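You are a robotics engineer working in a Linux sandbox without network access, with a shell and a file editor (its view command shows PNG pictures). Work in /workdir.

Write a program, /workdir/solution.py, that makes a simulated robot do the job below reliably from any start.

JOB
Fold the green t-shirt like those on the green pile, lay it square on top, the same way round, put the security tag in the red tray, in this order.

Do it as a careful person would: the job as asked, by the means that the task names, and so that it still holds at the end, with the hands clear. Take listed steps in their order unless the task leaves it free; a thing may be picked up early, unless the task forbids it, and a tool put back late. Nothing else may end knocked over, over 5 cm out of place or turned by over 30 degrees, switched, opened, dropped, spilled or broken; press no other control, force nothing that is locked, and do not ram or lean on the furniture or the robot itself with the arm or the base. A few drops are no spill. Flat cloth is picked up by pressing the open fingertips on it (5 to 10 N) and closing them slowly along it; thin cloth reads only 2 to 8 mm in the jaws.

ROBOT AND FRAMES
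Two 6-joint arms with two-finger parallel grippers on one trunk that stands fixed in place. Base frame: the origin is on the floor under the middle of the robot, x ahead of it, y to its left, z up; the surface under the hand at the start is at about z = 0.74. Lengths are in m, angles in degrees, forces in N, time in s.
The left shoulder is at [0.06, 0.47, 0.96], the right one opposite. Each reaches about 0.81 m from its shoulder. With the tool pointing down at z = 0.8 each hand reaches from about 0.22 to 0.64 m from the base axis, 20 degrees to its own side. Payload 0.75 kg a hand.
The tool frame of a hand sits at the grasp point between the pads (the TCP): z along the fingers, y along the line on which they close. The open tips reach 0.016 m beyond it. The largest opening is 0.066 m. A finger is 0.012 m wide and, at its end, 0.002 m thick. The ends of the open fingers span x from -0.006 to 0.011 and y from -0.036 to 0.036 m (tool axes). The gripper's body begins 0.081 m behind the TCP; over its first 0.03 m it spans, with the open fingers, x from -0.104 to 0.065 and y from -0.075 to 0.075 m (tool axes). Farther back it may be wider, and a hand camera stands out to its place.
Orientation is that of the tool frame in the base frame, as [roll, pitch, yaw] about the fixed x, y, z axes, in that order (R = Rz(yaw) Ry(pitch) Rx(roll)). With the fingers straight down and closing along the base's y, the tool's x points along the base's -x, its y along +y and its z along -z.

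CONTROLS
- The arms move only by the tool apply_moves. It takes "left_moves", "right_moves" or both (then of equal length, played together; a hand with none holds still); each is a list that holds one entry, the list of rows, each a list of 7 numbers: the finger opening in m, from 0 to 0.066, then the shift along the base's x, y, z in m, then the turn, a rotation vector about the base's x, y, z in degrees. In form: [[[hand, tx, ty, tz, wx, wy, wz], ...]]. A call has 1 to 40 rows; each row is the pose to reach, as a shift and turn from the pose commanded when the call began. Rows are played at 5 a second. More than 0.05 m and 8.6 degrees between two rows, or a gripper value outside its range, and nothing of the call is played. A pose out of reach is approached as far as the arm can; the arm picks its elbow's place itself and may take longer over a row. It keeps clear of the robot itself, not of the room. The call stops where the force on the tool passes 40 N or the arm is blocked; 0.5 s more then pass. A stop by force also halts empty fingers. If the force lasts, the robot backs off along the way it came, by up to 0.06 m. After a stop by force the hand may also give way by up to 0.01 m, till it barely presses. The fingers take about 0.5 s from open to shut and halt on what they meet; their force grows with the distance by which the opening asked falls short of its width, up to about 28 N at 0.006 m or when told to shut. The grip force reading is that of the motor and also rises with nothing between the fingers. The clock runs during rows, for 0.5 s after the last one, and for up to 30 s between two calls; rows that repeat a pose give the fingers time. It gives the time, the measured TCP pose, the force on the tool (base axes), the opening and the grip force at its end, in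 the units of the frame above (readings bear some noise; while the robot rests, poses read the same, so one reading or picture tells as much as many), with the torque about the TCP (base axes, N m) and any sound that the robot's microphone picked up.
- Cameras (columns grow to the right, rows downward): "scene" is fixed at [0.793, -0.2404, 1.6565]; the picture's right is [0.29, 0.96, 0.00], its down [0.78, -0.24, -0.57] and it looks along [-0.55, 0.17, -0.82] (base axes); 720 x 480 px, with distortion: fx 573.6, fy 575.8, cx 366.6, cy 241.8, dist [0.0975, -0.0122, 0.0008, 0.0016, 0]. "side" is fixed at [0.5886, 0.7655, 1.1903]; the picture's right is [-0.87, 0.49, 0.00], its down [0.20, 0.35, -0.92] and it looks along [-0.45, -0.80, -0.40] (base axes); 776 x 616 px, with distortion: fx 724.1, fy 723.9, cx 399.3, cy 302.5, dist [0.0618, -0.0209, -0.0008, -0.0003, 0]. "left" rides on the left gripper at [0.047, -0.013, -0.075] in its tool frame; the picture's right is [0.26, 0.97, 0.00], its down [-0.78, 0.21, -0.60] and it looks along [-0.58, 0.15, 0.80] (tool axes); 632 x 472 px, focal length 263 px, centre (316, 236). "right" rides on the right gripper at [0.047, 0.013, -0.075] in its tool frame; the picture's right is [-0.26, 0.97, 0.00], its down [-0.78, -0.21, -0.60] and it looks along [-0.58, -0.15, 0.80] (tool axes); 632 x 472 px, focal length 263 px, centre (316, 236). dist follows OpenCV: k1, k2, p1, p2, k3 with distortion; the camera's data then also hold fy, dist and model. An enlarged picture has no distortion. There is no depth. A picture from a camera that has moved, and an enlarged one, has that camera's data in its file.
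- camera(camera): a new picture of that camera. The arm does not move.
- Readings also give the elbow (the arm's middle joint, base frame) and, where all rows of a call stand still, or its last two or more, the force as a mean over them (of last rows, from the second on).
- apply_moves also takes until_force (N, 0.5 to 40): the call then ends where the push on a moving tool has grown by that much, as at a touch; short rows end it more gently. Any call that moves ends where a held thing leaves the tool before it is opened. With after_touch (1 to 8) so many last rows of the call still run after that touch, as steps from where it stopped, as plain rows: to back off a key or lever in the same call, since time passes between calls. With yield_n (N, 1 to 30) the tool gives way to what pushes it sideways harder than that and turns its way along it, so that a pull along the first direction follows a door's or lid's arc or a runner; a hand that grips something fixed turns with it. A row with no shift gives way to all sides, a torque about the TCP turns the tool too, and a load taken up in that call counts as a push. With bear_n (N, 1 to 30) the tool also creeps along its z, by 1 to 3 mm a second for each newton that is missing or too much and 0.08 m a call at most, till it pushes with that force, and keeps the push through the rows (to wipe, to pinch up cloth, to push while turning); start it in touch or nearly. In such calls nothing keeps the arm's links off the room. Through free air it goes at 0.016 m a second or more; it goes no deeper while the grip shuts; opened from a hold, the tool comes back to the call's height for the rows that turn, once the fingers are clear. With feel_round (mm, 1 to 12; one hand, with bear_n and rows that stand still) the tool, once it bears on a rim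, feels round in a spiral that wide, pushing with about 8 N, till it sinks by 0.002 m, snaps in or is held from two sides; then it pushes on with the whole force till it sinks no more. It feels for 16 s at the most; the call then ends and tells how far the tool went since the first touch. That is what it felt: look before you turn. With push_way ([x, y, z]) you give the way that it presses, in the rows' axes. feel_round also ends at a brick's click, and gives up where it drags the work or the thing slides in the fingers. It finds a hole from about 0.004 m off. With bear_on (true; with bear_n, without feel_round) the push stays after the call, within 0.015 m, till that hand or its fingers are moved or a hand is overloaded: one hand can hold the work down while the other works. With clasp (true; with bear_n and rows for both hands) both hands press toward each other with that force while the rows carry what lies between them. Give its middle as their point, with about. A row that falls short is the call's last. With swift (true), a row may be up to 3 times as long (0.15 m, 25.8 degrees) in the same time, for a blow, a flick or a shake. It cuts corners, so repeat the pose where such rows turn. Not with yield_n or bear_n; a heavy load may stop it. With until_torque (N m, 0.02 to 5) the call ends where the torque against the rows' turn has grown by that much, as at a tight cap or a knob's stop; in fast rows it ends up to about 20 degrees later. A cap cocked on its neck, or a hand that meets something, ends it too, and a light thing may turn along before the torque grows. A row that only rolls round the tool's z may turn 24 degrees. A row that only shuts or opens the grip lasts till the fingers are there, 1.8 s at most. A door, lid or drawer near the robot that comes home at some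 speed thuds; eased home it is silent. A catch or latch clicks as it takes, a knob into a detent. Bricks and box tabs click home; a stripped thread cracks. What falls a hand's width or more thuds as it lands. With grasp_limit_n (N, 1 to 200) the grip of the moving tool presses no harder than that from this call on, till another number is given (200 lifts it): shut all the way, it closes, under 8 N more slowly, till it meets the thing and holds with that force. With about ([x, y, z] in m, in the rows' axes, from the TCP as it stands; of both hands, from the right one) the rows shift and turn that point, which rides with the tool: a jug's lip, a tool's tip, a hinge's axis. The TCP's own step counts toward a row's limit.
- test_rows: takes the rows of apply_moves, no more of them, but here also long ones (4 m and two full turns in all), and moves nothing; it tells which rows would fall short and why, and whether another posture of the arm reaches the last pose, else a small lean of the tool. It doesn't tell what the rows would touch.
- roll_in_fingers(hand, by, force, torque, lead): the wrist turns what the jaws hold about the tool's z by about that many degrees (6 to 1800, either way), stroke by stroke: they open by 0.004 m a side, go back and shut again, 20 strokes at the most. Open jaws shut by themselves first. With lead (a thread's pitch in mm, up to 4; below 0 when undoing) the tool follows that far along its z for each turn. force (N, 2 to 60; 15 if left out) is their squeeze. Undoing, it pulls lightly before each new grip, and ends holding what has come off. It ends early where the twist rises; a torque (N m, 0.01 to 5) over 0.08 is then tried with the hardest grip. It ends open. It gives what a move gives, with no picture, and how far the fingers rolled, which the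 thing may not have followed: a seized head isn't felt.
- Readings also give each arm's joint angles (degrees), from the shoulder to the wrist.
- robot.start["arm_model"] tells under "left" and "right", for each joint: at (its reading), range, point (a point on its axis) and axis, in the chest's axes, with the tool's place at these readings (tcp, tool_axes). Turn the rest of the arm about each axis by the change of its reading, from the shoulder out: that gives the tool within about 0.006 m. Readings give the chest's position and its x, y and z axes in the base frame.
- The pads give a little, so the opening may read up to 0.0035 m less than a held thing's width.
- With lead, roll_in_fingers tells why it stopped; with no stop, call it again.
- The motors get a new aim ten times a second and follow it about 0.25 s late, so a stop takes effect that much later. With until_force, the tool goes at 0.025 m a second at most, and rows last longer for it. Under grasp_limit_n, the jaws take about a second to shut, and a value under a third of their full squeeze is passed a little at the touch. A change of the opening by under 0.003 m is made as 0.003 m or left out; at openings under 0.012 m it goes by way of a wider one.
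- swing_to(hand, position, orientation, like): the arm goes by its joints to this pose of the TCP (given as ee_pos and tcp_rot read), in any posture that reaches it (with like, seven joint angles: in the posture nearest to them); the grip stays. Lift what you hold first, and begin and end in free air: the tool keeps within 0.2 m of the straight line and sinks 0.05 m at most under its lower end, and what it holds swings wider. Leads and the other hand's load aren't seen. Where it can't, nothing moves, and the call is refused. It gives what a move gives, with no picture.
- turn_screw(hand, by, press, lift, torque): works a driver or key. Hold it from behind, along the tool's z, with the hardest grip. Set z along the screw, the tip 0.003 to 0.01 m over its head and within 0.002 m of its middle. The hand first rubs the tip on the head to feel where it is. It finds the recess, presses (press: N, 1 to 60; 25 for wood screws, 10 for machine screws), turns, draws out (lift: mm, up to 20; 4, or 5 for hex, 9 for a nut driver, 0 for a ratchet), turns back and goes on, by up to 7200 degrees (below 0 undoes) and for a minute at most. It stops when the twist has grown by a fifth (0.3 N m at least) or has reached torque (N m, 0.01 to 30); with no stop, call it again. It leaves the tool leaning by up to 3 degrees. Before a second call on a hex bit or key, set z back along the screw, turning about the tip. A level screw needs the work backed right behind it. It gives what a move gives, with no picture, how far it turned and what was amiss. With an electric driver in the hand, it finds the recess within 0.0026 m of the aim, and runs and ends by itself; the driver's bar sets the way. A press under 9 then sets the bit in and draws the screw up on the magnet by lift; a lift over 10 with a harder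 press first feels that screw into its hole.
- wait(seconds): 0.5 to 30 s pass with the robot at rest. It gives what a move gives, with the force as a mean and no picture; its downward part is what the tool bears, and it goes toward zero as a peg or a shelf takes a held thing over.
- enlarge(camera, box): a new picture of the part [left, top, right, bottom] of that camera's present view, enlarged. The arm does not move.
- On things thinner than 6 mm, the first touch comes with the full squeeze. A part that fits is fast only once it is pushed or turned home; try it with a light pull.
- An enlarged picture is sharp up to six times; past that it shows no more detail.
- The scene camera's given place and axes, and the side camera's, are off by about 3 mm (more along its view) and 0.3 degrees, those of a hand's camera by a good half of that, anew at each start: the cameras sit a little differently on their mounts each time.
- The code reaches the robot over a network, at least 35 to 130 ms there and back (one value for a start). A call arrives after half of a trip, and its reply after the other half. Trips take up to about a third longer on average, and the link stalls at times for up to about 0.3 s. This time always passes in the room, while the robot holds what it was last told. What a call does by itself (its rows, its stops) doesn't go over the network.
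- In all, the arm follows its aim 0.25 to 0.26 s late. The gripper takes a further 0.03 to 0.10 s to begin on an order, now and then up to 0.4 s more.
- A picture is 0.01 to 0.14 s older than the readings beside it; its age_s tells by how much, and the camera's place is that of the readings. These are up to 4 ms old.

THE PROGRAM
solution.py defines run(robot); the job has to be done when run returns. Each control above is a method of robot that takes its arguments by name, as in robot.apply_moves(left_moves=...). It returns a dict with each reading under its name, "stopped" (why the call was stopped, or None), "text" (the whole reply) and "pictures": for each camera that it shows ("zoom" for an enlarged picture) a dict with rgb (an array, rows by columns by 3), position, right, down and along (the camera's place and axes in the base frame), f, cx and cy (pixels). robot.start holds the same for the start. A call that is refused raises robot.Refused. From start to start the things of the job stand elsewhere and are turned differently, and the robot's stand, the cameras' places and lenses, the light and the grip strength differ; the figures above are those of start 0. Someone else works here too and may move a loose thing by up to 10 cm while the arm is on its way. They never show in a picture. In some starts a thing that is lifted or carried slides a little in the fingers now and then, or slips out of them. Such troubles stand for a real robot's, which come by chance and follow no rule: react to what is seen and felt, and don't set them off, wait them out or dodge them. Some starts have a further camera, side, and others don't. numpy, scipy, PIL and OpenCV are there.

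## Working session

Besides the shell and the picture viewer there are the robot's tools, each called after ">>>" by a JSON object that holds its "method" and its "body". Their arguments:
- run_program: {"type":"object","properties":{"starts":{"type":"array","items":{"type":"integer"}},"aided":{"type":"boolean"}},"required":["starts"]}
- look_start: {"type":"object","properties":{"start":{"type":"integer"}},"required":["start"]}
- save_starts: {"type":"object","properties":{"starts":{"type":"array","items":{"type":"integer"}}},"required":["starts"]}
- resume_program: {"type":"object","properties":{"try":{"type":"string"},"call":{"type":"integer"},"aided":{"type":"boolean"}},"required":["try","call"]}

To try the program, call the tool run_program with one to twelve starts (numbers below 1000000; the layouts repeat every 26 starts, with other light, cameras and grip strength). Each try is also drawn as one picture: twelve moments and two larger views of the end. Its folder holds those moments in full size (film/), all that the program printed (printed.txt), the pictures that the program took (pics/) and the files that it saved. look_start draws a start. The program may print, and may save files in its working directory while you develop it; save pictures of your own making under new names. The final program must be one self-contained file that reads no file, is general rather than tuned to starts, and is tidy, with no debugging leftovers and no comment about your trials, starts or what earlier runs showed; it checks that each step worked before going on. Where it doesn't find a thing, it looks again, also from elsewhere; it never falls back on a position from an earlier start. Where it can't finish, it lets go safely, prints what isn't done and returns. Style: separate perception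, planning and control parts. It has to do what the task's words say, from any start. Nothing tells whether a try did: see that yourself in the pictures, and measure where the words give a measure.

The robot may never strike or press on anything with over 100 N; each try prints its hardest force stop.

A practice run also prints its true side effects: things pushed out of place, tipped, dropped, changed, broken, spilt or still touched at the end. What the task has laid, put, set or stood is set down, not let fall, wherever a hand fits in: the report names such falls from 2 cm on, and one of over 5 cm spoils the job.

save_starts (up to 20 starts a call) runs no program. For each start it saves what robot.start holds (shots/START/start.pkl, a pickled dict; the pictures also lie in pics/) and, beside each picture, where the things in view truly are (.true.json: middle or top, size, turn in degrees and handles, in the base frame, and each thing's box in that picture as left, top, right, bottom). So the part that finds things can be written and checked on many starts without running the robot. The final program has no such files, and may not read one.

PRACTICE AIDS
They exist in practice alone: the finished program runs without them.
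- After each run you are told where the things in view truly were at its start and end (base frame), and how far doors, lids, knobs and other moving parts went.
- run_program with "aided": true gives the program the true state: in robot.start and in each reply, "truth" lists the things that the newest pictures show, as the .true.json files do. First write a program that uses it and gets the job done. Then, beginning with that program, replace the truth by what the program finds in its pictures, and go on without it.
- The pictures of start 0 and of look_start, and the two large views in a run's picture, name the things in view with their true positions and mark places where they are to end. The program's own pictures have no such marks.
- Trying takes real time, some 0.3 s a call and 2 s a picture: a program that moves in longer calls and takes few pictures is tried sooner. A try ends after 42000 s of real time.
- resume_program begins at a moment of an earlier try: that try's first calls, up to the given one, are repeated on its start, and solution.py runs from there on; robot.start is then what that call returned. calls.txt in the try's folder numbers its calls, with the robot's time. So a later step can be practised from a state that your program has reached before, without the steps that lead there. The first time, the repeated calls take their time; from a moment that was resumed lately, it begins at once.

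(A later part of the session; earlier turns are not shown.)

```bash
cd /workdir && cat src/e_job.py
```

```text
# ======================================================================
# The job
# ======================================================================

FOLDING, STACKING, TAG_AWAY = "fold the shirt", "lay it square on the pile", "put the tag in the tray"
PILE_BACK, TRAY_BACK = "put the pile back", "put the tray back"


class Job:
    def __init__(self, robot):
        self.calibration = Calibration()
        self.arms = Arms(robot, self.calibration)
        self.eyes = Eyes(robot, self.arms, self.calibration)
        self.hands = Hands(self.arms, self.eyes)
        self.undone = {FOLDING, STACKING, TAG_AWAY}
        self.table = self.cloth = self.tag = self.tray = self.tray_home = self.pile_home = None
        self.frame, self.folded = None, set()           # of the spread shirt, and its sides that are folded in
        self.pile = self.top = self.top_height = None   # the frames of the pile and of the shirt on top
        self.beneath = None                             # the pile as seen from the shirt, once that is laid on it

    def persist(self, step, *args, tries=3, then=None):
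        """Does a step; after trouble lets go and does it anew."""
        for left in reversed(range(tries)):
            try:
                return step(*args)
            except Trouble:
                self.hands.let_go()
                if not left:
                    raise
                if then:
                    then()

    # ---------------------------------------------------------------- looking

    def survey(self):
        """Looks over the table, measures the arms' errors on what stands there, and finds all things."""
        views = []
        for index, poses in enumerate(zip(*(survey_poses(hand) for hand in HANDS))):
            views += self.hands.views_from(dict(zip(HANDS, poses)))
            views += [self.eyes.view(name) for name in self.eyes.fixed if index == 3]
        self.eyes.learn_fingers(views)
        self.calibration.fit(views)
        self.pile = find_pile([view for view in views if view.name in HANDS])
        views += self.look_at_pile()
        self.calibration.fit(views)
        self.table = Table(*table_edges(views))
        views = [view for view in views if view.name in HANDS]
        self.top, self.top_height = find_top_shirt(views, self.pile) or (self.top, self.top_height)
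        self.pile = self.pile_home = self.top
        self.tray, self.tag = (self.find(kind, None, views) for kind in ("tray", "tag"))
        self.cloth = self.cloth_in(views) or self.look()

    def views_of(self, x, y):
        """Pictures of a place from above, by the hands that reach there."""
        hands = [hand for hand in HANDS if y * SIDE[hand] > -0.2]
        views = []
        if len(hands) == 2:
            for lean in (0.0, 27.0):
                views += self.hands.views({hand: Hold((x, y + 0.19 * SIDE[hand], 1.08 + lean / 900.0), -98.0 * SIDE[hand], lean)
                                           for hand in HANDS})
        else:
            for aside, yaw in ((-0.09, -60.0), (0.07, 30.0)):
                views += self.hands.views({hand: Hold((max(x - 0.06, 0.3), y - aside * SIDE[hand], 1.08), yaw * SIDE[hand])
                                           for hand in hands})
        return views

    def views_over(self, pile, along):
        return [view for pose in overhead_poses(pile, along) for view in self.hands.views_from({"right": pose})]

    def cloth_in(self, views):
        return find_cloth(views, [block(PILE_SIZE[0] + 0.035, PILE_SIZE[1] + 0.03, self.pile, PILE_TOP + 0.003)])

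    def look(self, spot=None):
        """Looks at the shirt anew: where it is expected, else to both sides."""
        x, y = self.table.spread[:2] - [SHIRT_LENGTH / 2, 0.0] if spot is None else spot[:2]
        for place in ((x, np.clip(y, -0.15, 0.15)), (0.45, -0.3), (0.45, 0.3)):
            cloth = self.cloth_in(self.views_of(*place))
            if cloth:
                self.cloth, self.frame = cloth, None if self.frame is None else cloth.fit(self.frame, self.folded)
                return cloth
        raise Trouble("the shirt is not to be seen")

    def find(self, kind, near, views=()):
        """The tray or the tag: in some pictures, else looked for around its last place, else all over the table."""
        state = find_thing(views, kind, near)
        if state is None and near is not None:
            state = find_thing(self.views_of(*near[:2]), kind, near)
        for y in (-0.45, 0.0, 0.35, -0.65):
            if state is None:
                state = find_thing(self.views_of(0.42, y), kind)
        if state is None:
            raise Trouble(f"the {kind} is not to be seen")
        return state

    def look_at_pile(self):
        """Finds the pile by its top shirt, near its last place or else on its side of the table; returns the pictures."""
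        last = [] if self.pile is None else [self.pile]
        for place in last + [np.array([0.5, y, 0.0]) for y in (-0.2, -0.4, -0.6)]:
            views = self.views_over(place, -0.035)
            found = find_top_shirt(views, place)
            if found is not None:
                self.top, self.top_height = found
                self.pile = self.top if self.beneath is None else frame_from(self.beneath, self.top)
                return views
        raise Trouble("the pile is not to be seen")

    # ---------------------------------------------------------------- the tray, the tag and the pile

    def approach(self, kind, state, hand, stages):
        """Comes down to the tray or the tag through the Holds that stages gives for it; follows it if it has moved."""
        stage, searched = 0, False
        for _ in range(8):
            holds = stages(state)
            if stage == 0:
                self.hands.travel({**self.hands.idle(), hand: carrying(hand, *holds[0])})
            else:
                self.hands.place(hand, carrying(hand, *holds[stage]))
            before, seen = state, find_thing([self.eyes.view(hand)], kind, state)
            if seen is None and not searched:
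                state, stage, searched = self.find(kind, state), 0, True
                continue
            state = state if seen is None else seen
            stage = stage + 1 if distance(state[:2], before[:2]) < 0.02 else 0
            if stage == len(holds):
                return state
        raise Trouble(f"the {kind} could not be approached")

    def move_tray(self, goal):
        """Lifts the tray a little by its left wall and sets it down in another frame."""
        def over(frame, spot, z):
            yaw = wrap(2 * frame[2]) / 2
            return Hold(at(placed(spot, (*frame[:2], yaw)), TABLE_Z + z), yaw)

        wall = (0.0, TRAY_SIZE[1] / 2 - 0.003)
        start = self.tray = self.approach("tray", self.tray, "left", lambda frame: [over(frame, (-0.01, 0.01), 0.2)])
        self.tray_home = start if self.tray_home is None else self.tray_home
        self.undone.add(TRAY_BACK)
        self.hands.must({"left": [to(carrying("left", *over(start, wall, 0.055)), 0.04)]})
        self.hands.grasp("left", over(start, wall, 0.013), 0.0005)
        self.hands.bring("left", [over(start, wall, 0.025), over(goal, wall, 0.025)])
        self.hands.set_down("left", over(goal, wall, 0.015), 0.035)
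        self.tray = self.find("tray", goal)
        if distance(self.tray[:2], goal[:2]) > 0.025 or abs(wrap(2 * (self.tray[2] - goal[2]))) > 30.0:
            raise Trouble("the tray does not stand where it should")

    def move_tag(self, hand, goal):
        """Carries the tag low over the table to a spot, or into the tray if the goal is that."""
        pile = Box(self.pile, PILE_SIZE, PILE_TOP + 0.01 if self.beneath is None else STACK_TOP + 0.005)
        tray = Box(self.tray, TRAY_SIZE, TABLE_Z + TRAY_SIZE[2])
        around = ([pile], goal[2]) if goal is self.tray else ([pile, tray],)
        holds = []

        def stages(tag):
            if not holds or distance(holds[0].tip[:2], tag[:2]) > 0.02:
                holds[:] = level_holds(hand, self.table.tag_way(hand, tag, goal, pile, tray), *around)
            return [holds[0]._replace(tip=at(tag, TABLE_Z + z)) for z in (0.12, 0.045)]

        self.tag = self.approach("tag", self.tag, hand, stages)
        self.hands.grasp(hand, holds[0]._replace(tip=at(self.tag, holds[0].tip[2])), 0.03)
        self.hands.bring(hand, holds[1:-1])
        self.tag = np.r_[goal[:2], 0.0]
        self.hands.set_down(hand, holds[-1], 0.06)

    def slide_pile(self, goal):
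        """Presses on the pile and slides it into a frame."""
        for within in (0.012, 0.015, 0.025, 0.035):
            way, turn = goal[:2] - self.pile[:2], wrap(goal[2] - self.pile[2])
            if np.linalg.norm(way) < within and abs(turn) < 500.0 * within:
                return
            if within == 0.035:
                raise Trouble("the pile did not slide into place")
            self.undone.add(PILE_BACK)
            self.hands.slide(self.pile, goal[:2] + 0.012 * unit(way), PILE_TOP, 1.08 * turn)
            self.pile = goal
            self.look_at_pile()

    def push_pile(self, goal):
        """Pushes the pile into a frame by its sides, so that the shirt on top stays as it lies."""
        def within(reach, angle):
            return distance(self.pile[:2], goal[:2]) < reach and abs(wrap(self.pile[2] - goal[2])) < angle

        for _ in range(8):
            push = None if within(0.02, 12.0) else pile_push(self.pile, goal, self.tag)
            if push is None:
                break
            self.hands.push("right", push[1])
            self.pile = push[0]
            self.look_at_pile()
        if not within(0.04, 24.0):
            self.slide_pile(goal)

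    def make_room(self):
        """Moves the tray, the tag and the pile out of the shirt's way."""
        berth = self.table.tray_berth(self.tray)
        if berth is not None:
            self.persist(self.move_tray, berth)
        aside = self.table.pile_berth(self.pile_home)
        berth = self.table.tag_berth(self.tag, [self.pile_home, aside, self.table.pile_dock(aside)])
        if berth is not None:
            self.persist(self.move_tag, "right", berth)
            self.tag = self.find("tag", self.tag)
        self.persist(self.slide_pile, aside, then=self.look_at_pile)

    def put_back(self):
        """Returns the pile and the tray to their places."""
        if PILE_BACK in self.undone:
            self.persist(self.slide_pile if self.beneath is None else self.push_pile, self.pile_home, then=self.look_at_pile)
            self.undone.remove(PILE_BACK)
        if TRAY_BACK in self.undone:
            self.persist(self.move_tray, self.tray_home)
            self.undone.remove(TRAY_BACK)

    def put_tag_in_tray(self):
        for _ in range(7):
            self.tray, self.tag = self.find("tray", self.tray), self.find("tag", self.tag)
            if (np.abs(seen_from(self.tag[:2], self.tray)) < np.array(TRAY_SIZE[:2]) / 2 - 0.015).all():
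                return self.undone.remove(TAG_AWAY)
            try:
                self.move_tag(*self.table.tag_leg(self.tag, self.tray, self.pile))
            except Trouble:
                self.hands.let_go()
        raise Trouble("the tag did not get into the tray")

    # ---------------------------------------------------------------- spreading

    def take(self, plan, opening=0.036):
        """Pinches the shirt as a plan says; looks and plans anew if it has moved or is missed."""
        for attempt in range(3):
            pinches = plan(self.cloth)
            if not pinches or None in pinches:
                raise Trouble("the shirt is out of reach")
            views = self.hands.hover(pinches, opening)
            if attempt or all(self.cloth.still_in(view, pinch.spot) for view, pinch in zip(views, pinches)):
                if self.hands.pinch(pinches, opening):
                    return pinches
            if self.hands.holding:
                break
            self.look(self.cloth.centre)
        raise Trouble("the shirt could not be pinched")

    def fetch(self, tip):
        """Slides the heap so that a tip of it comes within the left hand's reach."""
        spot = points_of(self.cloth.field < 0.8 * self.cloth.field.min()).mean(0)
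        goal = spot + [max(0.5, self.table.near + 0.22), self.table.y + 0.05] - tip
        self.hands.slide(spot, goal, TABLE_Z + 0.025)
        self.look(goal)

    def stretch(self):
        """Hangs the shirt from a tip, takes the tip farthest from that too, and lays it out between them."""
        def by_tip(hand, tip):
            return pinch_at(hand, tip + 0.012 * self.cloth.inward(tip))

        first = by_tip("left", self.cloth.handle())
        if first is None or first.lean > 30.0:
            self.fetch(self.cloth.handle())
        first, = self.take(lambda cloth: [by_tip("left", cloth.handle())], 0.044)
        x, y = max(0.48, self.table.near + 0.2), self.table.y
        self.hands.carry({"left": [at(first.spot, 0.9), (x, y - 0.08, 1.23), (x, y - 0.1, 1.19),
                                   (x, y + 0.06, 0.98), (x, y + 0.27, 0.8)]})
        self.cloth = self.cloth_in(self.hands.views({"right": Hold((x - 0.15, y - 0.16, 1.08), 0.0)}))
        if not self.cloth:
            raise Trouble("the shirt is not to be seen")
        held = self.arms.tip("left")[:2]
        second, = self.take(lambda cloth: [by_tip("right", max(cloth.outline, key=lambda p: distance(p, held) - 0.35 * p[0]))], 0.044)
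        half = min(0.22, distance(second.spot[:2], held) / 2 + 0.025)
        start = max(self.table.near + 0.02, 0.27)
        path = ((x - 0.06, 0.95), (start, 1.1), (start, 1.06), (start + 0.15, 0.92), (start + 0.35, 0.765))
        self.hands.carry({hand: [(ahead, y + SIDE[hand] * half, z) for ahead, z in path] for hand in HANDS})
        # The right sleeve is turned in on top, so that it cannot end up under the shirt.
        self.hands.carry({"right": [(start + 0.35 - back, y - half + inward, z)
                                    for back, inward, z in ((0.005, 0.03, 0.8), (0.015, 0.08, 0.8), (0.025, 0.115, 0.775))]}, 0.14)
        self.hands.release(opening=0.04)

    def hem(self):
        """The frame of the hem, if it lies straight and toward the robot."""
        misfit, hem = min([item for item in self.cloth.hems() if abs(wrap(item[1][2])) < 40], key=lambda item: item[0],
                          default=(1.0, None))
        return hem if misfit < HEM_MISFIT else None

    def lay_by_hem(self, hem):
        """Lifts the shirt by the corners of its hem and draws it out flat toward the robot."""
        self.take(lambda cloth: hem_pinches(cloth, hem))
        span = HEM_WIDTH - 0.034
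        y, end = self.table.y, self.table.spread[0] - SHIRT_LENGTH + 0.02
        top = TABLE_Z + SHIRT_LENGTH + 0.025
        far, farther = farthest_for_both(y, span, top), farthest_for_both(y, span, top - 0.06)
        path = ((hem[0] + 0.05, 0.86, 0), (far - 0.2, top - 0.1, 0), (far - 0.1, top, 0), (far, top, 0),
                (farther, top - 0.06, 0), ((farther + end) / 2 + 0.02, 0.93, 20), (end + 0.05, 0.785, 15),
                (end, TABLE_Z + 0.015, 0))
        self.hands.carry({hand: [Hold((x, y + SIDE[hand] * span / 2, z), -90.0 * SIDE[hand], lean, 0.0)
                                 for x, z, lean in path] for hand in HANDS})
        self.hands.release((-0.008, 0.0))

    def spread(self):
        """Works on the shirt until it lies flat, face down, with its hem toward the robot."""
        lays = 0
        for _ in range(10):
            hem = None if lays and self.cloth.printed else self.hem()
            if hem is None:
                self.stretch()
            elif hem[0] < self.table.near + 0.004:
                spot = placed([0.2, 0.0], hem)
                self.hands.slide(spot, spot + [0.07, 0.0], TABLE_Z + 0.008)
                hem = None
            else:
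                self.lay_by_hem(hem)
            lays = 0 if hem is None else lays + 1
            cloth = self.look()
            if lays and not cloth.printed:
                frame = cloth.fit(self.table.spread)
                if (cloth.share(placed(BODY_OUTLINE, frame), self.table.near) > 0.9
                        and (cloth.collar_depth(frame) > 0.006 or lays > 2)):
                    self.frame = frame
                    return
        raise Trouble("the shirt did not spread")

    # ---------------------------------------------------------------- folding

    def fold_over(self, plan, height, side=None):
        """Takes a point of the shirt over to its goal, if a plan finds one; the side given is then folded in."""
        if not plan(self.cloth):
            return
        pinch, = self.take(plan)
        start, goal = self.arms.tip(pinch.hand), at(pinch.goal, TABLE_Z + height)
        self.hands.carry({pinch.hand: arc(start, goal, max(0.4 * distance(start, goal), 0.025))}, 0.16)
        self.hands.release(0.012 * unit(goal - start)[:2])
        self.folded |= {side} - {None}
        self.look()

    def fold_in(self, side, part):
        """Folds in what stands out on a part of one side."""
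        reach = self.cloth.sleeve_reach(self.frame, side)
        self.fold_over(lambda cloth: side_fold(cloth, self.frame, side, part, self.table.near),
                       0.03 if side < 0 and part is not HEM else 0.018, side)
        if part is SLEEVE and reach > HEM_WIDTH / 2 - 0.02:
            self.fold_over(lambda cloth: sleeve_tuck(self.frame, side, reach), 0.03)

    def fold_sides(self):
        """Folds both sides in, so that a strip as wide as the pile is left."""
        for part in (SLEEVE, HEM, ANYWHERE):
            for side in (1, -1):
                self.persist(self.fold_in, side, part, then=self.look)
            self.push_on()
        if np.abs(self.cloth.strip(self.frame)[1] - PILE_SIZE[1]).max() > 0.045:
            raise Trouble("the sides did not fold in")

    def push_on(self):
        """Slides the shirt away from the robot if its hem lies too near to be pinched."""
        hem = self.frame[0] - SHIRT_LENGTH
        if hem < max(self.table.near - 0.015, NEAREST_X - 0.03):
            shift = np.array([max(self.table.near + 0.03, NEAREST_X + 0.01) - hem, 0.0])
            spot = placed([-0.14, 0.0], self.frame)
            spot[0] = min(spot[0], 0.61 - shift[0])
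            self.hands.slide(spot, spot + shift, TABLE_Z + 0.015)
            self.look()

    def fold_half(self):
        """Lays the hem on the shoulders; returns the frame of the package, x toward its collar."""
        def strip():
            return self.cloth.strip(self.frame)[0]

        pinches = self.take(lambda cloth: end_pinches(cloth, strip(), -0.38, -1, 0.01, max(NEAREST_X, self.table.near + 0.008)))
        frame = strip()
        paths = half_fold(self.cloth, frame, pinches)
        self.hands.carry(paths, 0.14)
        self.hands.release(0.012 * direction(frame[2]))
        package, size = self.look(paths["left"][-1].tip[:2] - [0.08, 0.07]).box(frame[2])
        if np.abs(size - PILE_SIZE).max() > 0.04:
            raise Trouble("the shirt did not fold in half")
        self.frame = None
        return package

    # ---------------------------------------------------------------- stacking

    def turn_round(self, package):
        """Slides the package nearer and turns its crease away from the robot; returns its frame, x toward the crease."""
        self.hands.slide(package, self.table.turning, TABLE_Z + 0.012)
        package = self.look(self.table.turning).box(package[2])[0] + [0.0, 0.0, -180.0]
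        for goal in (self.table.turning, self.table.lifting, self.table.lifting):
            turn = wrap(goal[2] - package[2])
            if distance(package[:2], goal[:2]) > 0.025 or abs(turn) > 14.0:
                self.hands.slide(package, goal, TABLE_Z + 0.012, 1.08 * turn)
                package = self.look(goal).box(goal[2])[0]
        return package

    def lay_on_pile(self, package):
        """Lifts the package by its crease and draws it onto the pile from beyond, collar side up."""
        def plan(cloth):
            return end_pinches(cloth, cloth.box(package[2])[0], 0.05, 1, 0.01)

        if plan(self.cloth) is None:
            raise Trouble("the folded shirt is out of reach")
        self.persist(self.slide_pile, self.table.pile_dock(self.pile, hull(self.cloth.outline), plan(self.cloth)[1]),
                     then=self.look_at_pile)
        pinches = self.take(plan, 0.044)
        transfer = Transfer(*self.cloth.box(package[2]), pinches)
        self.hands.carry(transfer.lift(self.pile), 0.12)
        self.drape(transfer)
        self.hands.release(-0.012 * direction(self.pile[2]), 0.03)
        self.look_at_stack()

    def drape(self, transfer):
        self.hands.settle(HANDS, 0.004)
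        self.hands.carry(transfer.lay(self.pile), 0.12)

    def look_at_stack(self):
        """Finds how the shirt lies on the pile, which has stayed in its place; returns the pictures."""
        pile = self.pile
        views = self.look_at_pile()
        if self.top_height < PILE_TOP + 0.008 or distance(self.top[:2], pile[:2]) > 0.07:
            raise Trouble("the shirt does not lie on the pile")
        self.pile, self.beneath = pile, frame_in(pile, self.top)
        return views + self.views_over(pile, 0.06)

    def square_up(self):
        """Draws the collar of the laid shirt to the middle of the pile."""
        for _ in range(2):
            pinch = abs(collar_offset(self.top, self.pile)) > COLLAR_SLACK and collar_pull(self.top, self.pile)
            if not pinch:
                return
            self.hands.hover([pinch], 0.03)
            if self.hands.pinch([pinch], 0.03):
                start = self.arms.tip("right")
                self.hands.carry({"right": arc(start, at(pinch.goal, STACK_TOP - 0.004), 0.012)}, 0.06)
                self.hands.release(opening=0.03)
            self.look_at_stack()

    def lies_square(self):
        return abs(collar_offset(self.top, self.pile)) < 0.025 and overhang(self.look_at_pile(), self.pile).max() < 0.025

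    # ---------------------------------------------------------------- all steps

    def fold_and_stack(self):
        self.make_room()
        self.persist(self.spread, then=self.look)
        self.fold_sides()
        package = self.persist(self.fold_half, tries=2)
        self.undone.discard(FOLDING)
        self.lay_on_pile(self.turn_round(package))

    def begin_anew(self):
        self.undone.add(FOLDING)
        self.frame, self.folded = None, set()
        self.look()

    def do(self):
        self.persist(self.survey, tries=2)
        try:
            self.persist(self.fold_and_stack, then=self.begin_anew)
            self.persist(self.square_up, then=self.look_at_stack)
        finally:
            self.put_back()
        if self.lies_square():
            self.undone.remove(STACKING)
        self.put_tag_in_tray()


COLLAR_SLACK = 0.021


def run(robot):
    job = Job(robot)
    try:
        job.do()
        job.hands.travel(job.hands.idle())
    except (Trouble, robot.Refused) as trouble:
        print(f"Stopped: {trouble}")
        job.hands.let_go()
    if job.undone:
        print("Not done:", "; ".join(sorted(job.undone)))
```

```bash
cd /workdir && cat src/c_plan.py
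```

```text
# ======================================================================
# Planning: postures
# ======================================================================

Pinch = namedtuple("Pinch", "hand spot yaw lean cost goal", defaults=(None,))
Hold = namedtuple("Hold", "tip yaw lean lean_to", defaults=(None, 0.0, None))
Box = namedtuple("Box", "frame size top")
GRIPPER_BODY = np.array([at(point, z) for z, corners in
                         ((-0.081, [(-0.104, -0.075), (-0.104, 0.075), (0.065, 0.075), (0.065, -0.075), (-0.104, -0.075)]),
                          (-0.06, [(0.07, -0.035), (0.07, 0.035)])) for point in along_path(corners, 0.03)])
OPEN_FINGERS = np.array([(0.0, side * y, z) for side in (1, -1) for y, z in ((0.036, TIP), (0.05, -0.02))])
STAND_X = 0.195             # the gripper's body has to stay ahead of the robot's stand
NEAREST_X = 0.27            # and so do fingertips that are low and close along x
PILE_GYRATION = 0.08        # the mean distance of the pile's friction from its middle


def looking(position, target, yaw, inset=3.0):
    """The tool pose at a position that has a target some degrees inside the clear part of its camera's picture."""
    sight = np.asarray(target) - position
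    lean = np.degrees(np.arctan2(np.hypot(sight[0], sight[1]), -sight[2]))
    return Pose(np.asarray(position, float), tool(yaw, lean, bearing(sight)) @ rot_y(inset))


def drawn_in(hand, point, radius):
    """A point, drawn toward a hand's shoulder until it lies within a radius of it."""
    beyond = max(distance(point[:2], SHOULDER[hand][:2]) - radius, 0.0)
    return np.asarray(point, float) - at(beyond * direction(heading(hand, point)), 0.0)


def overhead_poses(pile, along):
    """Two poses of the right hand whose camera looks down across the pile, as steeply as the reach allows."""
    left, right = (at(placed([along, aside], pile), 1.11) for aside in (0.04, -0.08))
    for radius in np.arange(0.54, 0.37, -0.02):
        shift = min((drawn_in("right", point, radius) - point for point in (left, right)), key=lambda shift: shift[0])
        poses = [looking(point + shift, at(placed([along, 0.0], pile), PILE_TOP), pile[2] + 15.0, 4.0) for point in (left, right)]
        if min(leeway("right", pose) for pose in poses) > 4.0:
            break
    return poses


def survey_poses(hand):
    """Varied postures from which a hand's camera sees the table."""
    side = SIDE[hand]
    places = (((0.34, 0.16, 1.17), (0.42, 0.05), 0), ((0.30, 0.34, 1.12), (0.48, 0.15), -35),
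              ((0.34, 0.52, 1.15), (0.38, 0.35), 10), ((0.52, 0.46, 1.12), (0.60, 0.42), 0),
              ((0.50, 0.26, 1.06), (0.47, 0.28), -45), ((0.40, 0.30, 1.05), (0.38, 0.12), 25),
              ((0.45, 0.17, 1.15), (0.62, 0.08), 0))
    poses = [looking(np.array([p[0], side * p[1], p[2]]), at((t[0], side * t[1]), TABLE_Z), side * yaw)
             for p, t, yaw in places]
    return poses + [carrying(hand, np.array([0.46, side * y, 1.09]), -98.0 * side, lean) for y, lean in ((0.21, 0.0), (0.36, 20.0))]


def tip_pose(tip, R):
    return Pose(np.asarray(tip, float) - TIP * R[:, 2], R)


def pinch_at(hand, spot, yaws=None, slack=90.0, z=TABLE_Z, best_lean=5.0):
    """The Pinch with both fingertips on a spot that is turned within slack of one of some yaws; None if out of reach."""
    outward = heading(hand, spot)
    if distance(spot, SHOULDER[hand][:2]) > 0.76:
        return None
    options = []
    for wish in (outward, outward + 180.0) if yaws is None else yaws:
        for off in np.arange(-slack, slack + 0.1, 10.0):
            turn = wrap(wish + off - outward)
            if abs(turn) < 125.0:
                options += [(abs(lean - best_lean) / 30.0 + abs(off) / slack + abs(turn) / 300.0, outward + turn, lean)
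                            for lean in np.arange(-30.0, 45.1, 5.0)]
    for cost, yaw, lean in sorted(options):
        if min(leeway(hand, tip_pose(at(spot, height), tool(yaw, lean))) for height in (z - 0.003, z + 0.04)) > 1.0:
            return Pinch(hand, at(spot, z), yaw, lean, cost)
    return None


def pinch_pair(spots, closing, z=TABLE_Z):
    """Pinches of both hands that close along a heading and lean apart as far as the grippers need; or None."""
    needed = (0.238 - distance(*spots.values())) / 0.0022
    for best_lean in np.arange(5.0, 40.1, 5.0):
        pinches = [pinch_at(hand, spots[hand], [closing - 90.0 * SIDE[hand]], 30.0, z, best_lean) for hand in HANDS]
        if None not in pinches and sum(pinch.lean for pinch in pinches) >= needed:
            return pinches
    return None


def leaning_apart(hand, tip, axis, ahead=0.0):
    """The Hold at a point that closes along an axis, its fingers pointing toward the other hand and ahead."""
    for inward in (30.0, 25.0, 20.0, 15.0):
        lean = np.array([ahead, -SIDE[hand] * inward])
        hold = Hold(tip, axis - 90.0 * SIDE[hand], float(np.linalg.norm(lean)), axis + bearing(lean))
        if leeway(hand, carrying(hand, *hold)) > 1.0:
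            break
    return hold


def pressing(start, end, z, turn=0.0):
    """The nearer hand and its poses, fingertips level, that go from one point to another as they turn."""
    _, hand, outward = min(max((distance(point, SHOULDER[hand][:2]), hand, heading(hand, point)) for point in (start, end))
                                for hand in HANDS)
    poses = []
    for part in np.linspace(0.0, 1.0, 5):
        options = [tip_pose(at(start + (end - start) * part, z), tool(outward + (part - 0.5) * turn, lean))
                   for lean in np.arange(0.0, 45.1, 5.0)]
        options = [pose for pose in options if min(leeway(hand, pose), leeway(hand, Pose(pose.p + 0.03 * UP, pose.R))) > 2.0]
        if not options:
            raise Trouble("a thing to be slid is out of reach")
        poses.append(options[0])
    return hand, poses


def shoving(frame, point, normal):
    """The right hand's pose, low at a point of a frame, that faces along a normal; None if it does not fit."""
    for lean in (15.0, 10.0, 5.0, 0.0):
        pose = tip_pose(at(placed(point, frame), TABLE_Z + 0.013), tool(frame[2] + normal, lean))
        if leeway("right", pose) > 2.0 and (GRIPPER_BODY @ pose.R[0]).min() + pose.p[0] > STAND_X:
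            return pose
    return None


def pile_push(pile, goal, tag):
    """The frame nearest to a goal that a push on a side takes the pile to, and the hand's poses; None if none helps.

    The pile follows the two fingertips as long as the force that its motion asks for passes between them.
    Its far side is out of reach, so it is rather left too near."""
    def error(frame):
        return distance(frame[:2], goal[:2] - [0.008, 0.0]) + abs(wrap(frame[2] - goal[2])) / 500.0

    options = []
    for normal, slant, length, turn in product((0, -90, 90), range(-30, 31, 10), np.geomspace(0.015, 0.17, 9), range(-30, 31, 5)):
        depth, width = np.array(PILE_SIZE if normal == 0 else PILE_SIZE[::-1]) / 2
        lever = -(depth * np.sin(np.radians(slant)) + PILE_GYRATION ** 2 * np.radians(turn) / length) / np.cos(np.radians(slant))
        frames = [frame_from(np.r_[part * length * direction(normal + slant + part * turn / 2), part * turn], pile)
                  for part in ((0.0, 0.33, 0.67, 1.0) if abs(lever) < width - 0.025 else ())]
        if frames and error(frames[-1]) < error(pile) - 0.008:
            points = [placed([out - depth, np.clip(lever, 0.05 - width, width - 0.05)], (0.0, 0.0, normal)) for out in (-0.03, -0.002)]
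            options.append((error(frames[-1]) + 0.1 * abs(lever), frames, points, normal))
    for _, frames, (outside, touch), normal in sorted(options, key=lambda option: option[0]):
        way = [(pile, outside)] + [(frame, touch) for frame in frames] + [(frames[-1], outside)]
        poses = [shoving(frame, point, normal) for frame, point in way]
        if (None not in poses and min(distance(pose.p[:2], tag[:2]) for pose in poses) > TAG_RADIUS + 0.045
                and gap(hull(rectangle(*PILE_SIZE, frames[1]), rectangle(*PILE_SIZE, frames[-1])), tag[None, :2]) > TAG_RADIUS):
            return frames[-1], poses
    return None


def reaches(hand, tip):
    return leeway(hand, carrying(hand, tip, heading(hand, tip))) > 1.0


def carrying(hand, tip, yaw, lean=0.0, lean_to=None):
    return within_reach(hand, tip, tool(yaw, lean, lean_to))


def raised(hand, pose, by, aside=(0.0, 0.0)):
    """A pose that much higher, drawn toward the shoulder as far as the reach asks."""
    inward = -at(direction(heading(hand, pose.p)), 0.0)
    poses = [Pose(pose.p + at(aside, by) + back * inward, pose.R) for back in np.arange(0.0, by + 0.01, 0.005)]
    return max(poses, key=lambda pose: min(leeway(hand, pose), 2.0))


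def halfway(hand, start, end):
    """The pose between two others, turned the way round that the wrist can go."""
    return Pose((start.p + end.p) / 2, forward(hand, (inverse(hand, start) + inverse(hand, end)) / 2).R)


def within_reach(hand, tip, wish):
    """The pose with the fingertips at a point, leaning outward from the one wished as far as the reach asks."""
    outward = heading(hand, tip)
    best, most = None, -np.inf
    for tilt in sorted(np.arange(-40.0, 111.0, 5.0), key=abs):
        pose = tip_pose(tip, turn_matrix(at(-across(direction(outward)), 0.0) * tilt) @ wish)
        room = min(leeway(hand, pose), 1000.0 * (clearance(pose) - TABLE_Z))
        if room > 3.0:
            return pose
        shortfall = room - 1000.0 * max(0.0, distance(pose.p - WRIST * pose.R[:, 2], SHOULDER[hand]) - 0.6)
        if shortfall > most:
            best, most = pose, shortfall
    return best


def clearance(pose):
    """The height of the lowest point of the gripper's body and camera."""
    return float((GRIPPER_BODY @ pose.R[2]).min() + pose.p[2])


def crowding(pose, box):
    """How far the gripper and its open fingers come into the room around a Box, or into the robot's stand."""
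    points = np.vstack([GRIPPER_BODY, OPEN_FINGERS]) @ pose.R.T + pose.p
    outside = (np.abs(seen_from(points[:, :2], box.frame)) - np.array(box.size[:2]) / 2).max(1)
    return max(np.minimum(0.025 - outside, box.top + 0.02 - points[:, 2]).max(), STAND_X - points[:, 0].min(), 0.0)


def level_holds(hand, way, boxes, closing=None):
    """Holds of one lean in which a hand fits between Boxes at the points of a way and turns little on it.

    At the last point the fingers close along the heading given."""
    def cost(point, yaw, lean):
        pose = tip_pose(point, tool(yaw, lean))
        return 200.0 * max(crowding(pose, box) for box in boxes) + max(0.0, 3.0 - leeway(hand, pose))

    yaws = heading(hand, np.mean(way, axis=0)) + np.arange(-135.0, 136.0, 15.0)
    turning = ((yaws[:, None] - yaws) / 60.0) ** 2
    options = []
    for lean in (0.0, 10.0, 20.0, -15.0):
        totals, chains = abs(lean) / 30.0 + np.abs(yaws - yaws.mean()) / 400.0, [[] for _ in yaws]
        for point in way:
            chains = [chains[before] + [Hold(point, yaw, lean)] for before, yaw in zip((totals + turning).argmin(1), yaws)]
            totals = (totals + turning).min(1) + [cost(point, yaw, lean) for yaw in yaws]
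        if closing is not None:
            totals += np.abs((yaws - closing) % 180.0 - 90.0) / 40.0
        options.append((totals.min(), chains[totals.argmin()]))
    return min(options, key=lambda option: option[0])[1]


def arc(start, end, rise, count=6):
    """Points on a flattened half circle from one point to another."""
    return [start + (end - start) * (1 - np.cos(angle)) / 2 + UP * rise * np.sin(angle)
            for angle in np.linspace(0.0, np.pi, count + 1)[1:]]


# ======================================================================
# Planning: the use of the table
# ======================================================================

SHIRT_OUTLINE = both_halves(HALF_SHIRT)
BODY_OUTLINE = both_halves(HALF_SHIRT[[0, 1, 2, 3, 4, 7, 8, 9]])
TABLE_LENGTH = 1.29
FOOT = PILE_SIZE[0] / 2 + 0.04      # the hanging package is let down this far ahead of the middle of the pile


def hull(*polygons):
    return cv2.convexHull(np.vstack(polygons).astype(np.float32))[:, 0].astype(float)


def gap(polygon, other):
    """The least distance from a polygon to the outline of another; negative where they overlap."""
    contour = np.asarray(polygon, np.float32) * 1000.0
    return min(-cv2.pointPolygonTest(contour, tuple(1000.0 * point), True)
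               for point in along_path(np.vstack([other, other[:1]]))) / 1000.0


class Table:
    """Where the shirt is worked on, and where the other things stand meanwhile."""

    def __init__(self, near_edge, left_edge):
        self.near, self.left, self.right = near_edge, left_edge, left_edge - TABLE_LENGTH
        self.y = min(max(0.015, self.right + 0.55), left_edge - 0.41)
        hem = max(near_edge + 0.012, NEAREST_X) if near_edge < 0.285 else NEAREST_X
        self.spread = np.array([hem + SHIRT_LENGTH, self.y, 0.0])
        self.turning = np.array([max(0.385, near_edge + 0.145), self.y + 0.13, -38.0])
        self.lifting = np.r_[max(0.385, near_edge + 0.08), self.turning[1:]]
        self.swept = hull(placed(SHIRT_OUTLINE, self.spread), rectangle(0.02, 0.38, (NEAREST_X, self.y, 0.0)))

    def tray_berth(self, tray):
        """Where the tray is out of the shirt's way; None if it is so already."""
        if tray[1] > self.y and gap(hull(self.swept, self.turning[:2] + 0.15 * RIM), rectangle(*TRAY_SIZE[:2], tray)) > 0.04:
            return None
        return np.array([max(self.near + 0.1, 0.33), min(self.left - 0.07, self.y + 0.38), 0.0])

    def pile_berth(self, pile):
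        """Where the pile is out of the shirt's way: as near its place as may be."""
        for y in np.arange(pile[1], min(pile[1], self.right + 0.125) - 0.005, -0.01):
            berth = np.array([pile[0], y, pile[2]])
            if gap(self.swept, rectangle(*PILE_SIZE, berth)) > 0.025:
                break
        return berth

    def pile_dock(self, pile, package=None, pinch=None):
        """The nearest place for the pile at which both hands can lay the folded shirt on it.

        It leaves room for the package, a polygon, and for the right hand's Pinch on it."""
        package = rectangle(*PILE_SIZE, self.lifting) if package is None else package
        nearest = max(self.near + 0.105, 0.412)
        places = [np.array([x, y, yaw]) for x in nearest + np.arange(0.0, 0.1, 0.02) for y in np.arange(-0.24, -0.1, 0.01)
                  for yaw in {max(pile[2], least) for least in (-10.0, 0.0, 10.0)}]

        def shortfall(place):
            reach = distance(placed([FOOT, 0.07], place), SHOULDER["left"][:2])
            crowded = crowding(tip_pose(pinch.spot, tool(pinch.yaw, pinch.lean)), Box(place, PILE_SIZE, PILE_TOP)) if pinch else 0.0
            return max(reach - 0.735, 0.0) + crowded + max(0.03 - gap(package, rectangle(*PILE_SIZE, place)), 0.0)

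        return min(places, key=lambda place: 20.0 * shortfall(place) + distance(place[:2], pile[:2])
                   + abs(place[2] - pile[2]) / 150.0)

    def tag_berth(self, tag, piles):
        """The nearest spot where the tag is clear of the shirt and of the pile's way; None if it is so already."""
        taken = (self.swept, hull(*[rectangle(PILE_SIZE[0] + 0.03, PILE_SIZE[1] + 0.03, pile) for pile in piles]))

        def room(spot):
            return min(gap(polygon, spot + TAG_RADIUS * RIM) for polygon in taken)

        if room(tag[:2]) > 0.045:
            return None
        spots = [np.array([x, y]) for x in np.arange(max(self.near + 0.04, 0.29), 0.6, 0.02)
                 for y in np.arange(max(self.right + 0.05, -0.75), -0.25, 0.02)]
        return min(spots, key=lambda spot: 20.0 * max(0.065 - room(spot), 0.0) + distance(spot, tag[:2]))

    def tag_leg(self, tag, tray, pile):
        """The hand that moves the tag next, and whereto: the tray, or a spot where the other hand takes over."""
        def reach(hand, spot):
            return distance(spot[:2], SHOULDER[hand][:2])

        both = {hand: max(reach(hand, tag), reach(hand, tray)) for hand in HANDS}
        if min(both.values()) < 0.62:
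            return min(both, key=both.get), tray
        taken = (rectangle(*PILE_SIZE, pile), rectangle(*TRAY_SIZE[:2], tray))
        spots = [np.array([x, y]) for x in np.arange(max(self.near + 0.06, 0.31), 0.5, 0.02) for y in np.arange(-0.14, 0.15, 0.02)]
        return min(HANDS, key=lambda hand: reach(hand, tag)), min(spots, key=lambda spot: (
            max(max(reach(hand, spot) for hand in HANDS), 0.56)
            + sum(3.0 * max(wish - gap(polygon, spot + TAG_RADIUS * RIM), 0.0) for polygon, wish in zip(taken, (0.1, 0.04)))))

    def tag_way(self, hand, start, goal, pile, tray):
        """Points from the table to the table that lead low round the pile if there is room, else over it; both are Boxes."""
        outline, corners = rectangle(*PILE_SIZE, pile.frame), rectangle(PILE_SIZE[0] + 0.13, PILE_SIZE[1] + 0.13, pile.frame)
        usable = [corner for corner in corners
                  if corner[0] > max(self.near + 0.02, NEAREST_X + 0.01) and distance(corner, SHOULDER[hand][:2]) < 0.69]
        ways = [np.array([start[:2], *via, goal[:2]])
                for via in [[]] + [[a] for a in usable] + [[a, b] for a in usable for b in usable if a is not b]]
        least = min(0.05, gap(outline, ways[0][:1]) - 0.002)
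        way = min((way for way in ways if gap(outline, np.vstack([way, way[::-1]])) > least),
                  key=lambda way: np.linalg.norm(np.diff(way, axis=0), axis=1).sum(), default=None)
        points, z = along_path(ways[0] if way is None else way, 0.04), TABLE_Z + 0.028
        if gap(rectangle(*TRAY_SIZE[:2], tray.frame), points) < 0.05:
            z = tray.top + 0.021
        if way is None:
            z = pile.top + 0.02
        return [at(start, TABLE_Z + 0.003)] + [at(point, z) for point in points] + [at(goal, TABLE_Z + 0.009)]


# ======================================================================
# Planning: how the shirt is folded
# ======================================================================

SLEEVE, HEM, ANYWHERE = (-0.22, 0.0, -0.12, 0.35), (-0.6, -0.3, -0.39, 0.8), (-0.6, 0.0, -0.2, 0.0)


def farthest_for_both(y, span, z):
    """The largest x at which both hands reach their ends of a span."""
    return next((x for x in np.arange(0.74, 0.4, -0.01)
                 if all(reaches(hand, np.array([x, y + SIDE[hand] * span / 2, z])) for hand in HANDS)), 0.4)


def hem_pinches(cloth, hem):
    """Pinches at both corners of the spread shirt's hem."""
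    corners = {hand: cloth.corner(np.r_[placed([0.0, SIDE[hand] * HEM_WIDTH / 2], hem), hem[2]],
                                  np.array([-1.0, SIDE[hand]])) for hand in HANDS}
    return pinch_pair({hand: placed([0.01, -0.02 * SIDE[hand]], (*corners[hand], hem[2])) for hand in HANDS}, hem[2])


def end_spots(cloth, frame, u, way, inset):
    """Spots in a frame, just inside both corners of the end of a strip that lies one way from u."""
    sides = {hand: cloth.edge(frame, (u, 0.0), (0.0, SIDE[hand]))[1] for hand in HANDS}
    margin = np.clip((sides["left"] - sides["right"] - 0.145) / 2, 0.015, 0.024)
    return {hand: cloth.edge(frame, (u - 0.04 * way, sides[hand] - margin * SIDE[hand]), (way, 0.0)) - [inset * way, 0.0]
            for hand in HANDS}


def side_fold(cloth, frame, side, part, near_edge):
    """A list with the Pinch and goal that fold in what stands out on a part of one side; empty if nothing does."""
    low, high, best, weight = part
    local = seen_from(cloth.outline, frame)
    out = np.where((low < local[:, 0]) & (local[:, 0] < high) & (cloth.outline[:, 0] > near_edge + 0.018),
                   side * local[:, 1] - FOLD, -1.0)
    if out.max() < 0.014:
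        return []
    merit = out - weight * np.abs(local[:, 0] - best)
    options = []
    for index in [i for i in np.argsort(-merit) if out[i] > 0.4 * out.max()][:240:4]:
        spot = cloth.outline[index] + 0.011 * cloth.inward(cloth.outline[index])
        u, v = seen_from(spot, frame)
        depth = 2 * FOLD + 0.005 - side * v
        if u < -0.25:
            u, depth = max(u - 0.02 * (part is HEM), 0.012 - SHIRT_LENGTH), min(depth, 0.038)
        for back in (0.0, 0.015, 0.03):
            goal = placed([u - back, side * depth], frame)
            goal[0] = max(goal[0], NEAREST_X)
            for hand in HANDS:
                pinch = reaches(hand, at(goal, TABLE_Z + 0.03)) and pinch_at(hand, spot, (frame[2], frame[2] + 180.0), 60.0)
                if pinch:
                    strain = max(0.0, distance(goal, SHOULDER[hand][:2]) - 0.62)
                    options.append((0.008 * pinch.cost + 0.15 * strain + 0.4 * back - merit[index], pinch._replace(goal=goal)))
        if len(options) > 12:
            break
    if not options:
        raise Trouble("a side of the shirt is out of reach")
    return [min(options, key=lambda option: option[0])[1]]


def sleeve_tuck(frame, side, reach):
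    """The same for the end of a sleeve that lay turned in, reached out only so far, and points outward after the fold."""
    end = min(2 * FOLD + HALF_SHIRT[:, 1].max() - 2 * reach, FOLD)
    if end < FOLD - 0.035:
        return []
    pinch = pinch_at("left" if side > 0 else "right", placed([-0.115, side * (end - 0.018)], frame), (frame[2],), 60.0)
    return [pinch._replace(goal=placed([-0.12, side * 0.025], frame))] if pinch else []


def end_pinches(cloth, frame, u, way, inset, nearest=NEAREST_X):
    """Pinches of both hands at the corners of the end of a strip; None if there are none."""
    spots = {hand: placed(spot, frame) for hand, spot in end_spots(cloth, frame, u, way, inset).items()}
    return pinch_pair({hand: np.maximum(spot, [nearest, -1.0]) for hand, spot in spots.items()}, frame[2])


def half_fold(cloth, frame, pinches):
    """The Holds by which both hands take the hem that they pinch over to the shoulders."""
    hems, shoulders = end_spots(cloth, frame, -0.38, -1, 0.01), end_spots(cloth, frame, -0.07, 1, 0.024)
    held = {pinch.hand: seen_from(pinch.spot[:2], frame) for pinch in pinches}
    overhang = np.mean([held[hand][0] - hems[hand][0] for hand in HANDS])
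    middle, half = (shoulders["left"] + shoulders["right"]) / 2 - [overhang, 0.0], (held["left"][1] - held["right"][1]) / 2
    back = np.clip(placed(middle, frame)[0] - 0.645, 0.0, 0.1)
    paths = {}
    for hand in HANDS:
        start = at(np.maximum(placed(held[hand] - [back, 0.0], frame), [NEAREST_X + 0.004, -1.0]), TABLE_Z + 0.015)
        goal = at(placed(middle + [-back, SIDE[hand] * half], frame), TABLE_Z + 0.025)
        paths[hand] = [leaning_apart(hand, point, frame[2], -12.0 if point[0] < NEAREST_X + 0.05 else 0.0)
                       for point in [start] + arc(start, goal, 0.15, 8)]
    return paths


class Transfer:
    """The Holds by which both hands lift a package by its crease and draw it onto the pile from beyond."""

    def __init__(self, package, size, pinches):
        left, right = (seen_from(pinch.spot[:2], package) for pinch in pinches)
        (self.u, self.v), (self.skew, self.half) = (left + right) / 2, (left - right) / 2
        self.package, self.length = package, size[0] / 2 + self.u
        self.high = PILE_TOP + self.length + 0.025

    def holds(self, stages):
        """Each stage gives a frame, the place of the hands along it, their height, and how far the held end is turned over."""
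        def hold(hand, frame, u, z, over, ahead=0.0, slack=0.0, toe=0.0):
            along, above = SIDE[hand] * self.skew * direction(over)
            h = leaning_apart(hand, at(placed([u + along, self.v + SIDE[hand] * (self.half - slack)], frame), z + above), frame[2], ahead)
            return h._replace(yaw=h.yaw + SIDE[hand] * toe)

        return {hand: [hold(hand, *stage) for stage in stages] for hand in HANDS}

    def lift(self, pile):
        back = self.u - 0.3 * self.length
        between = np.r_[(placed([back, 0.0], self.package) + placed([FOOT, 0.0], pile)) / 2, (self.package[2] + pile[2]) / 2]
        return self.holds([(self.package, self.u - part * self.length, TABLE_Z + rise * self.length, over)
                           for part, rise, over in ((0.02, 0.2, 30), (0.15, 0.65, 70), (0.4, 1.0, 90))]
                          + [(self.package, back, self.high, 90), (between, 0.0, self.high, 90), (pile, FOOT, self.high, 90)])

    def lay(self, pile):
        low, end = TABLE_Z + self.length + 0.005, PILE_SIZE[0] / 2 - self.length - 0.003
        return self.holds([(pile, *stage) for stage in (
            (FOOT, low, 90), (0.05, low - 0.005, 110), (-0.03, PILE_TOP + 0.1, 125),
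            (end + 0.012, PILE_TOP + 0.04, 160), (end, PILE_TOP + 0.012, 180))])


def collar_offset(top, pile):
    """How far to the left of the pile's middle line the collar of its top shirt lies."""
    return seen_from(placed([PILE_SIZE[0] / 2, 0.0], top), pile)[1]


def collar_pull(top, pile):
    """The Pinch at a shoulder of the top shirt, with the goal that draws its collar onto the pile's middle line."""
    spot = np.array([0.055, -0.05 * np.sign(collar_offset(top, pile))])
    pinch = pinch_at("right", placed(spot, top), (pile[2], pile[2] + 90.0), 30.0, STACK_TOP - 0.012)
    return pinch and pinch._replace(goal=placed(spot * [1.0, 1.1] + [seen_from(top[:2], pile)[0], 0.0], pile))
```

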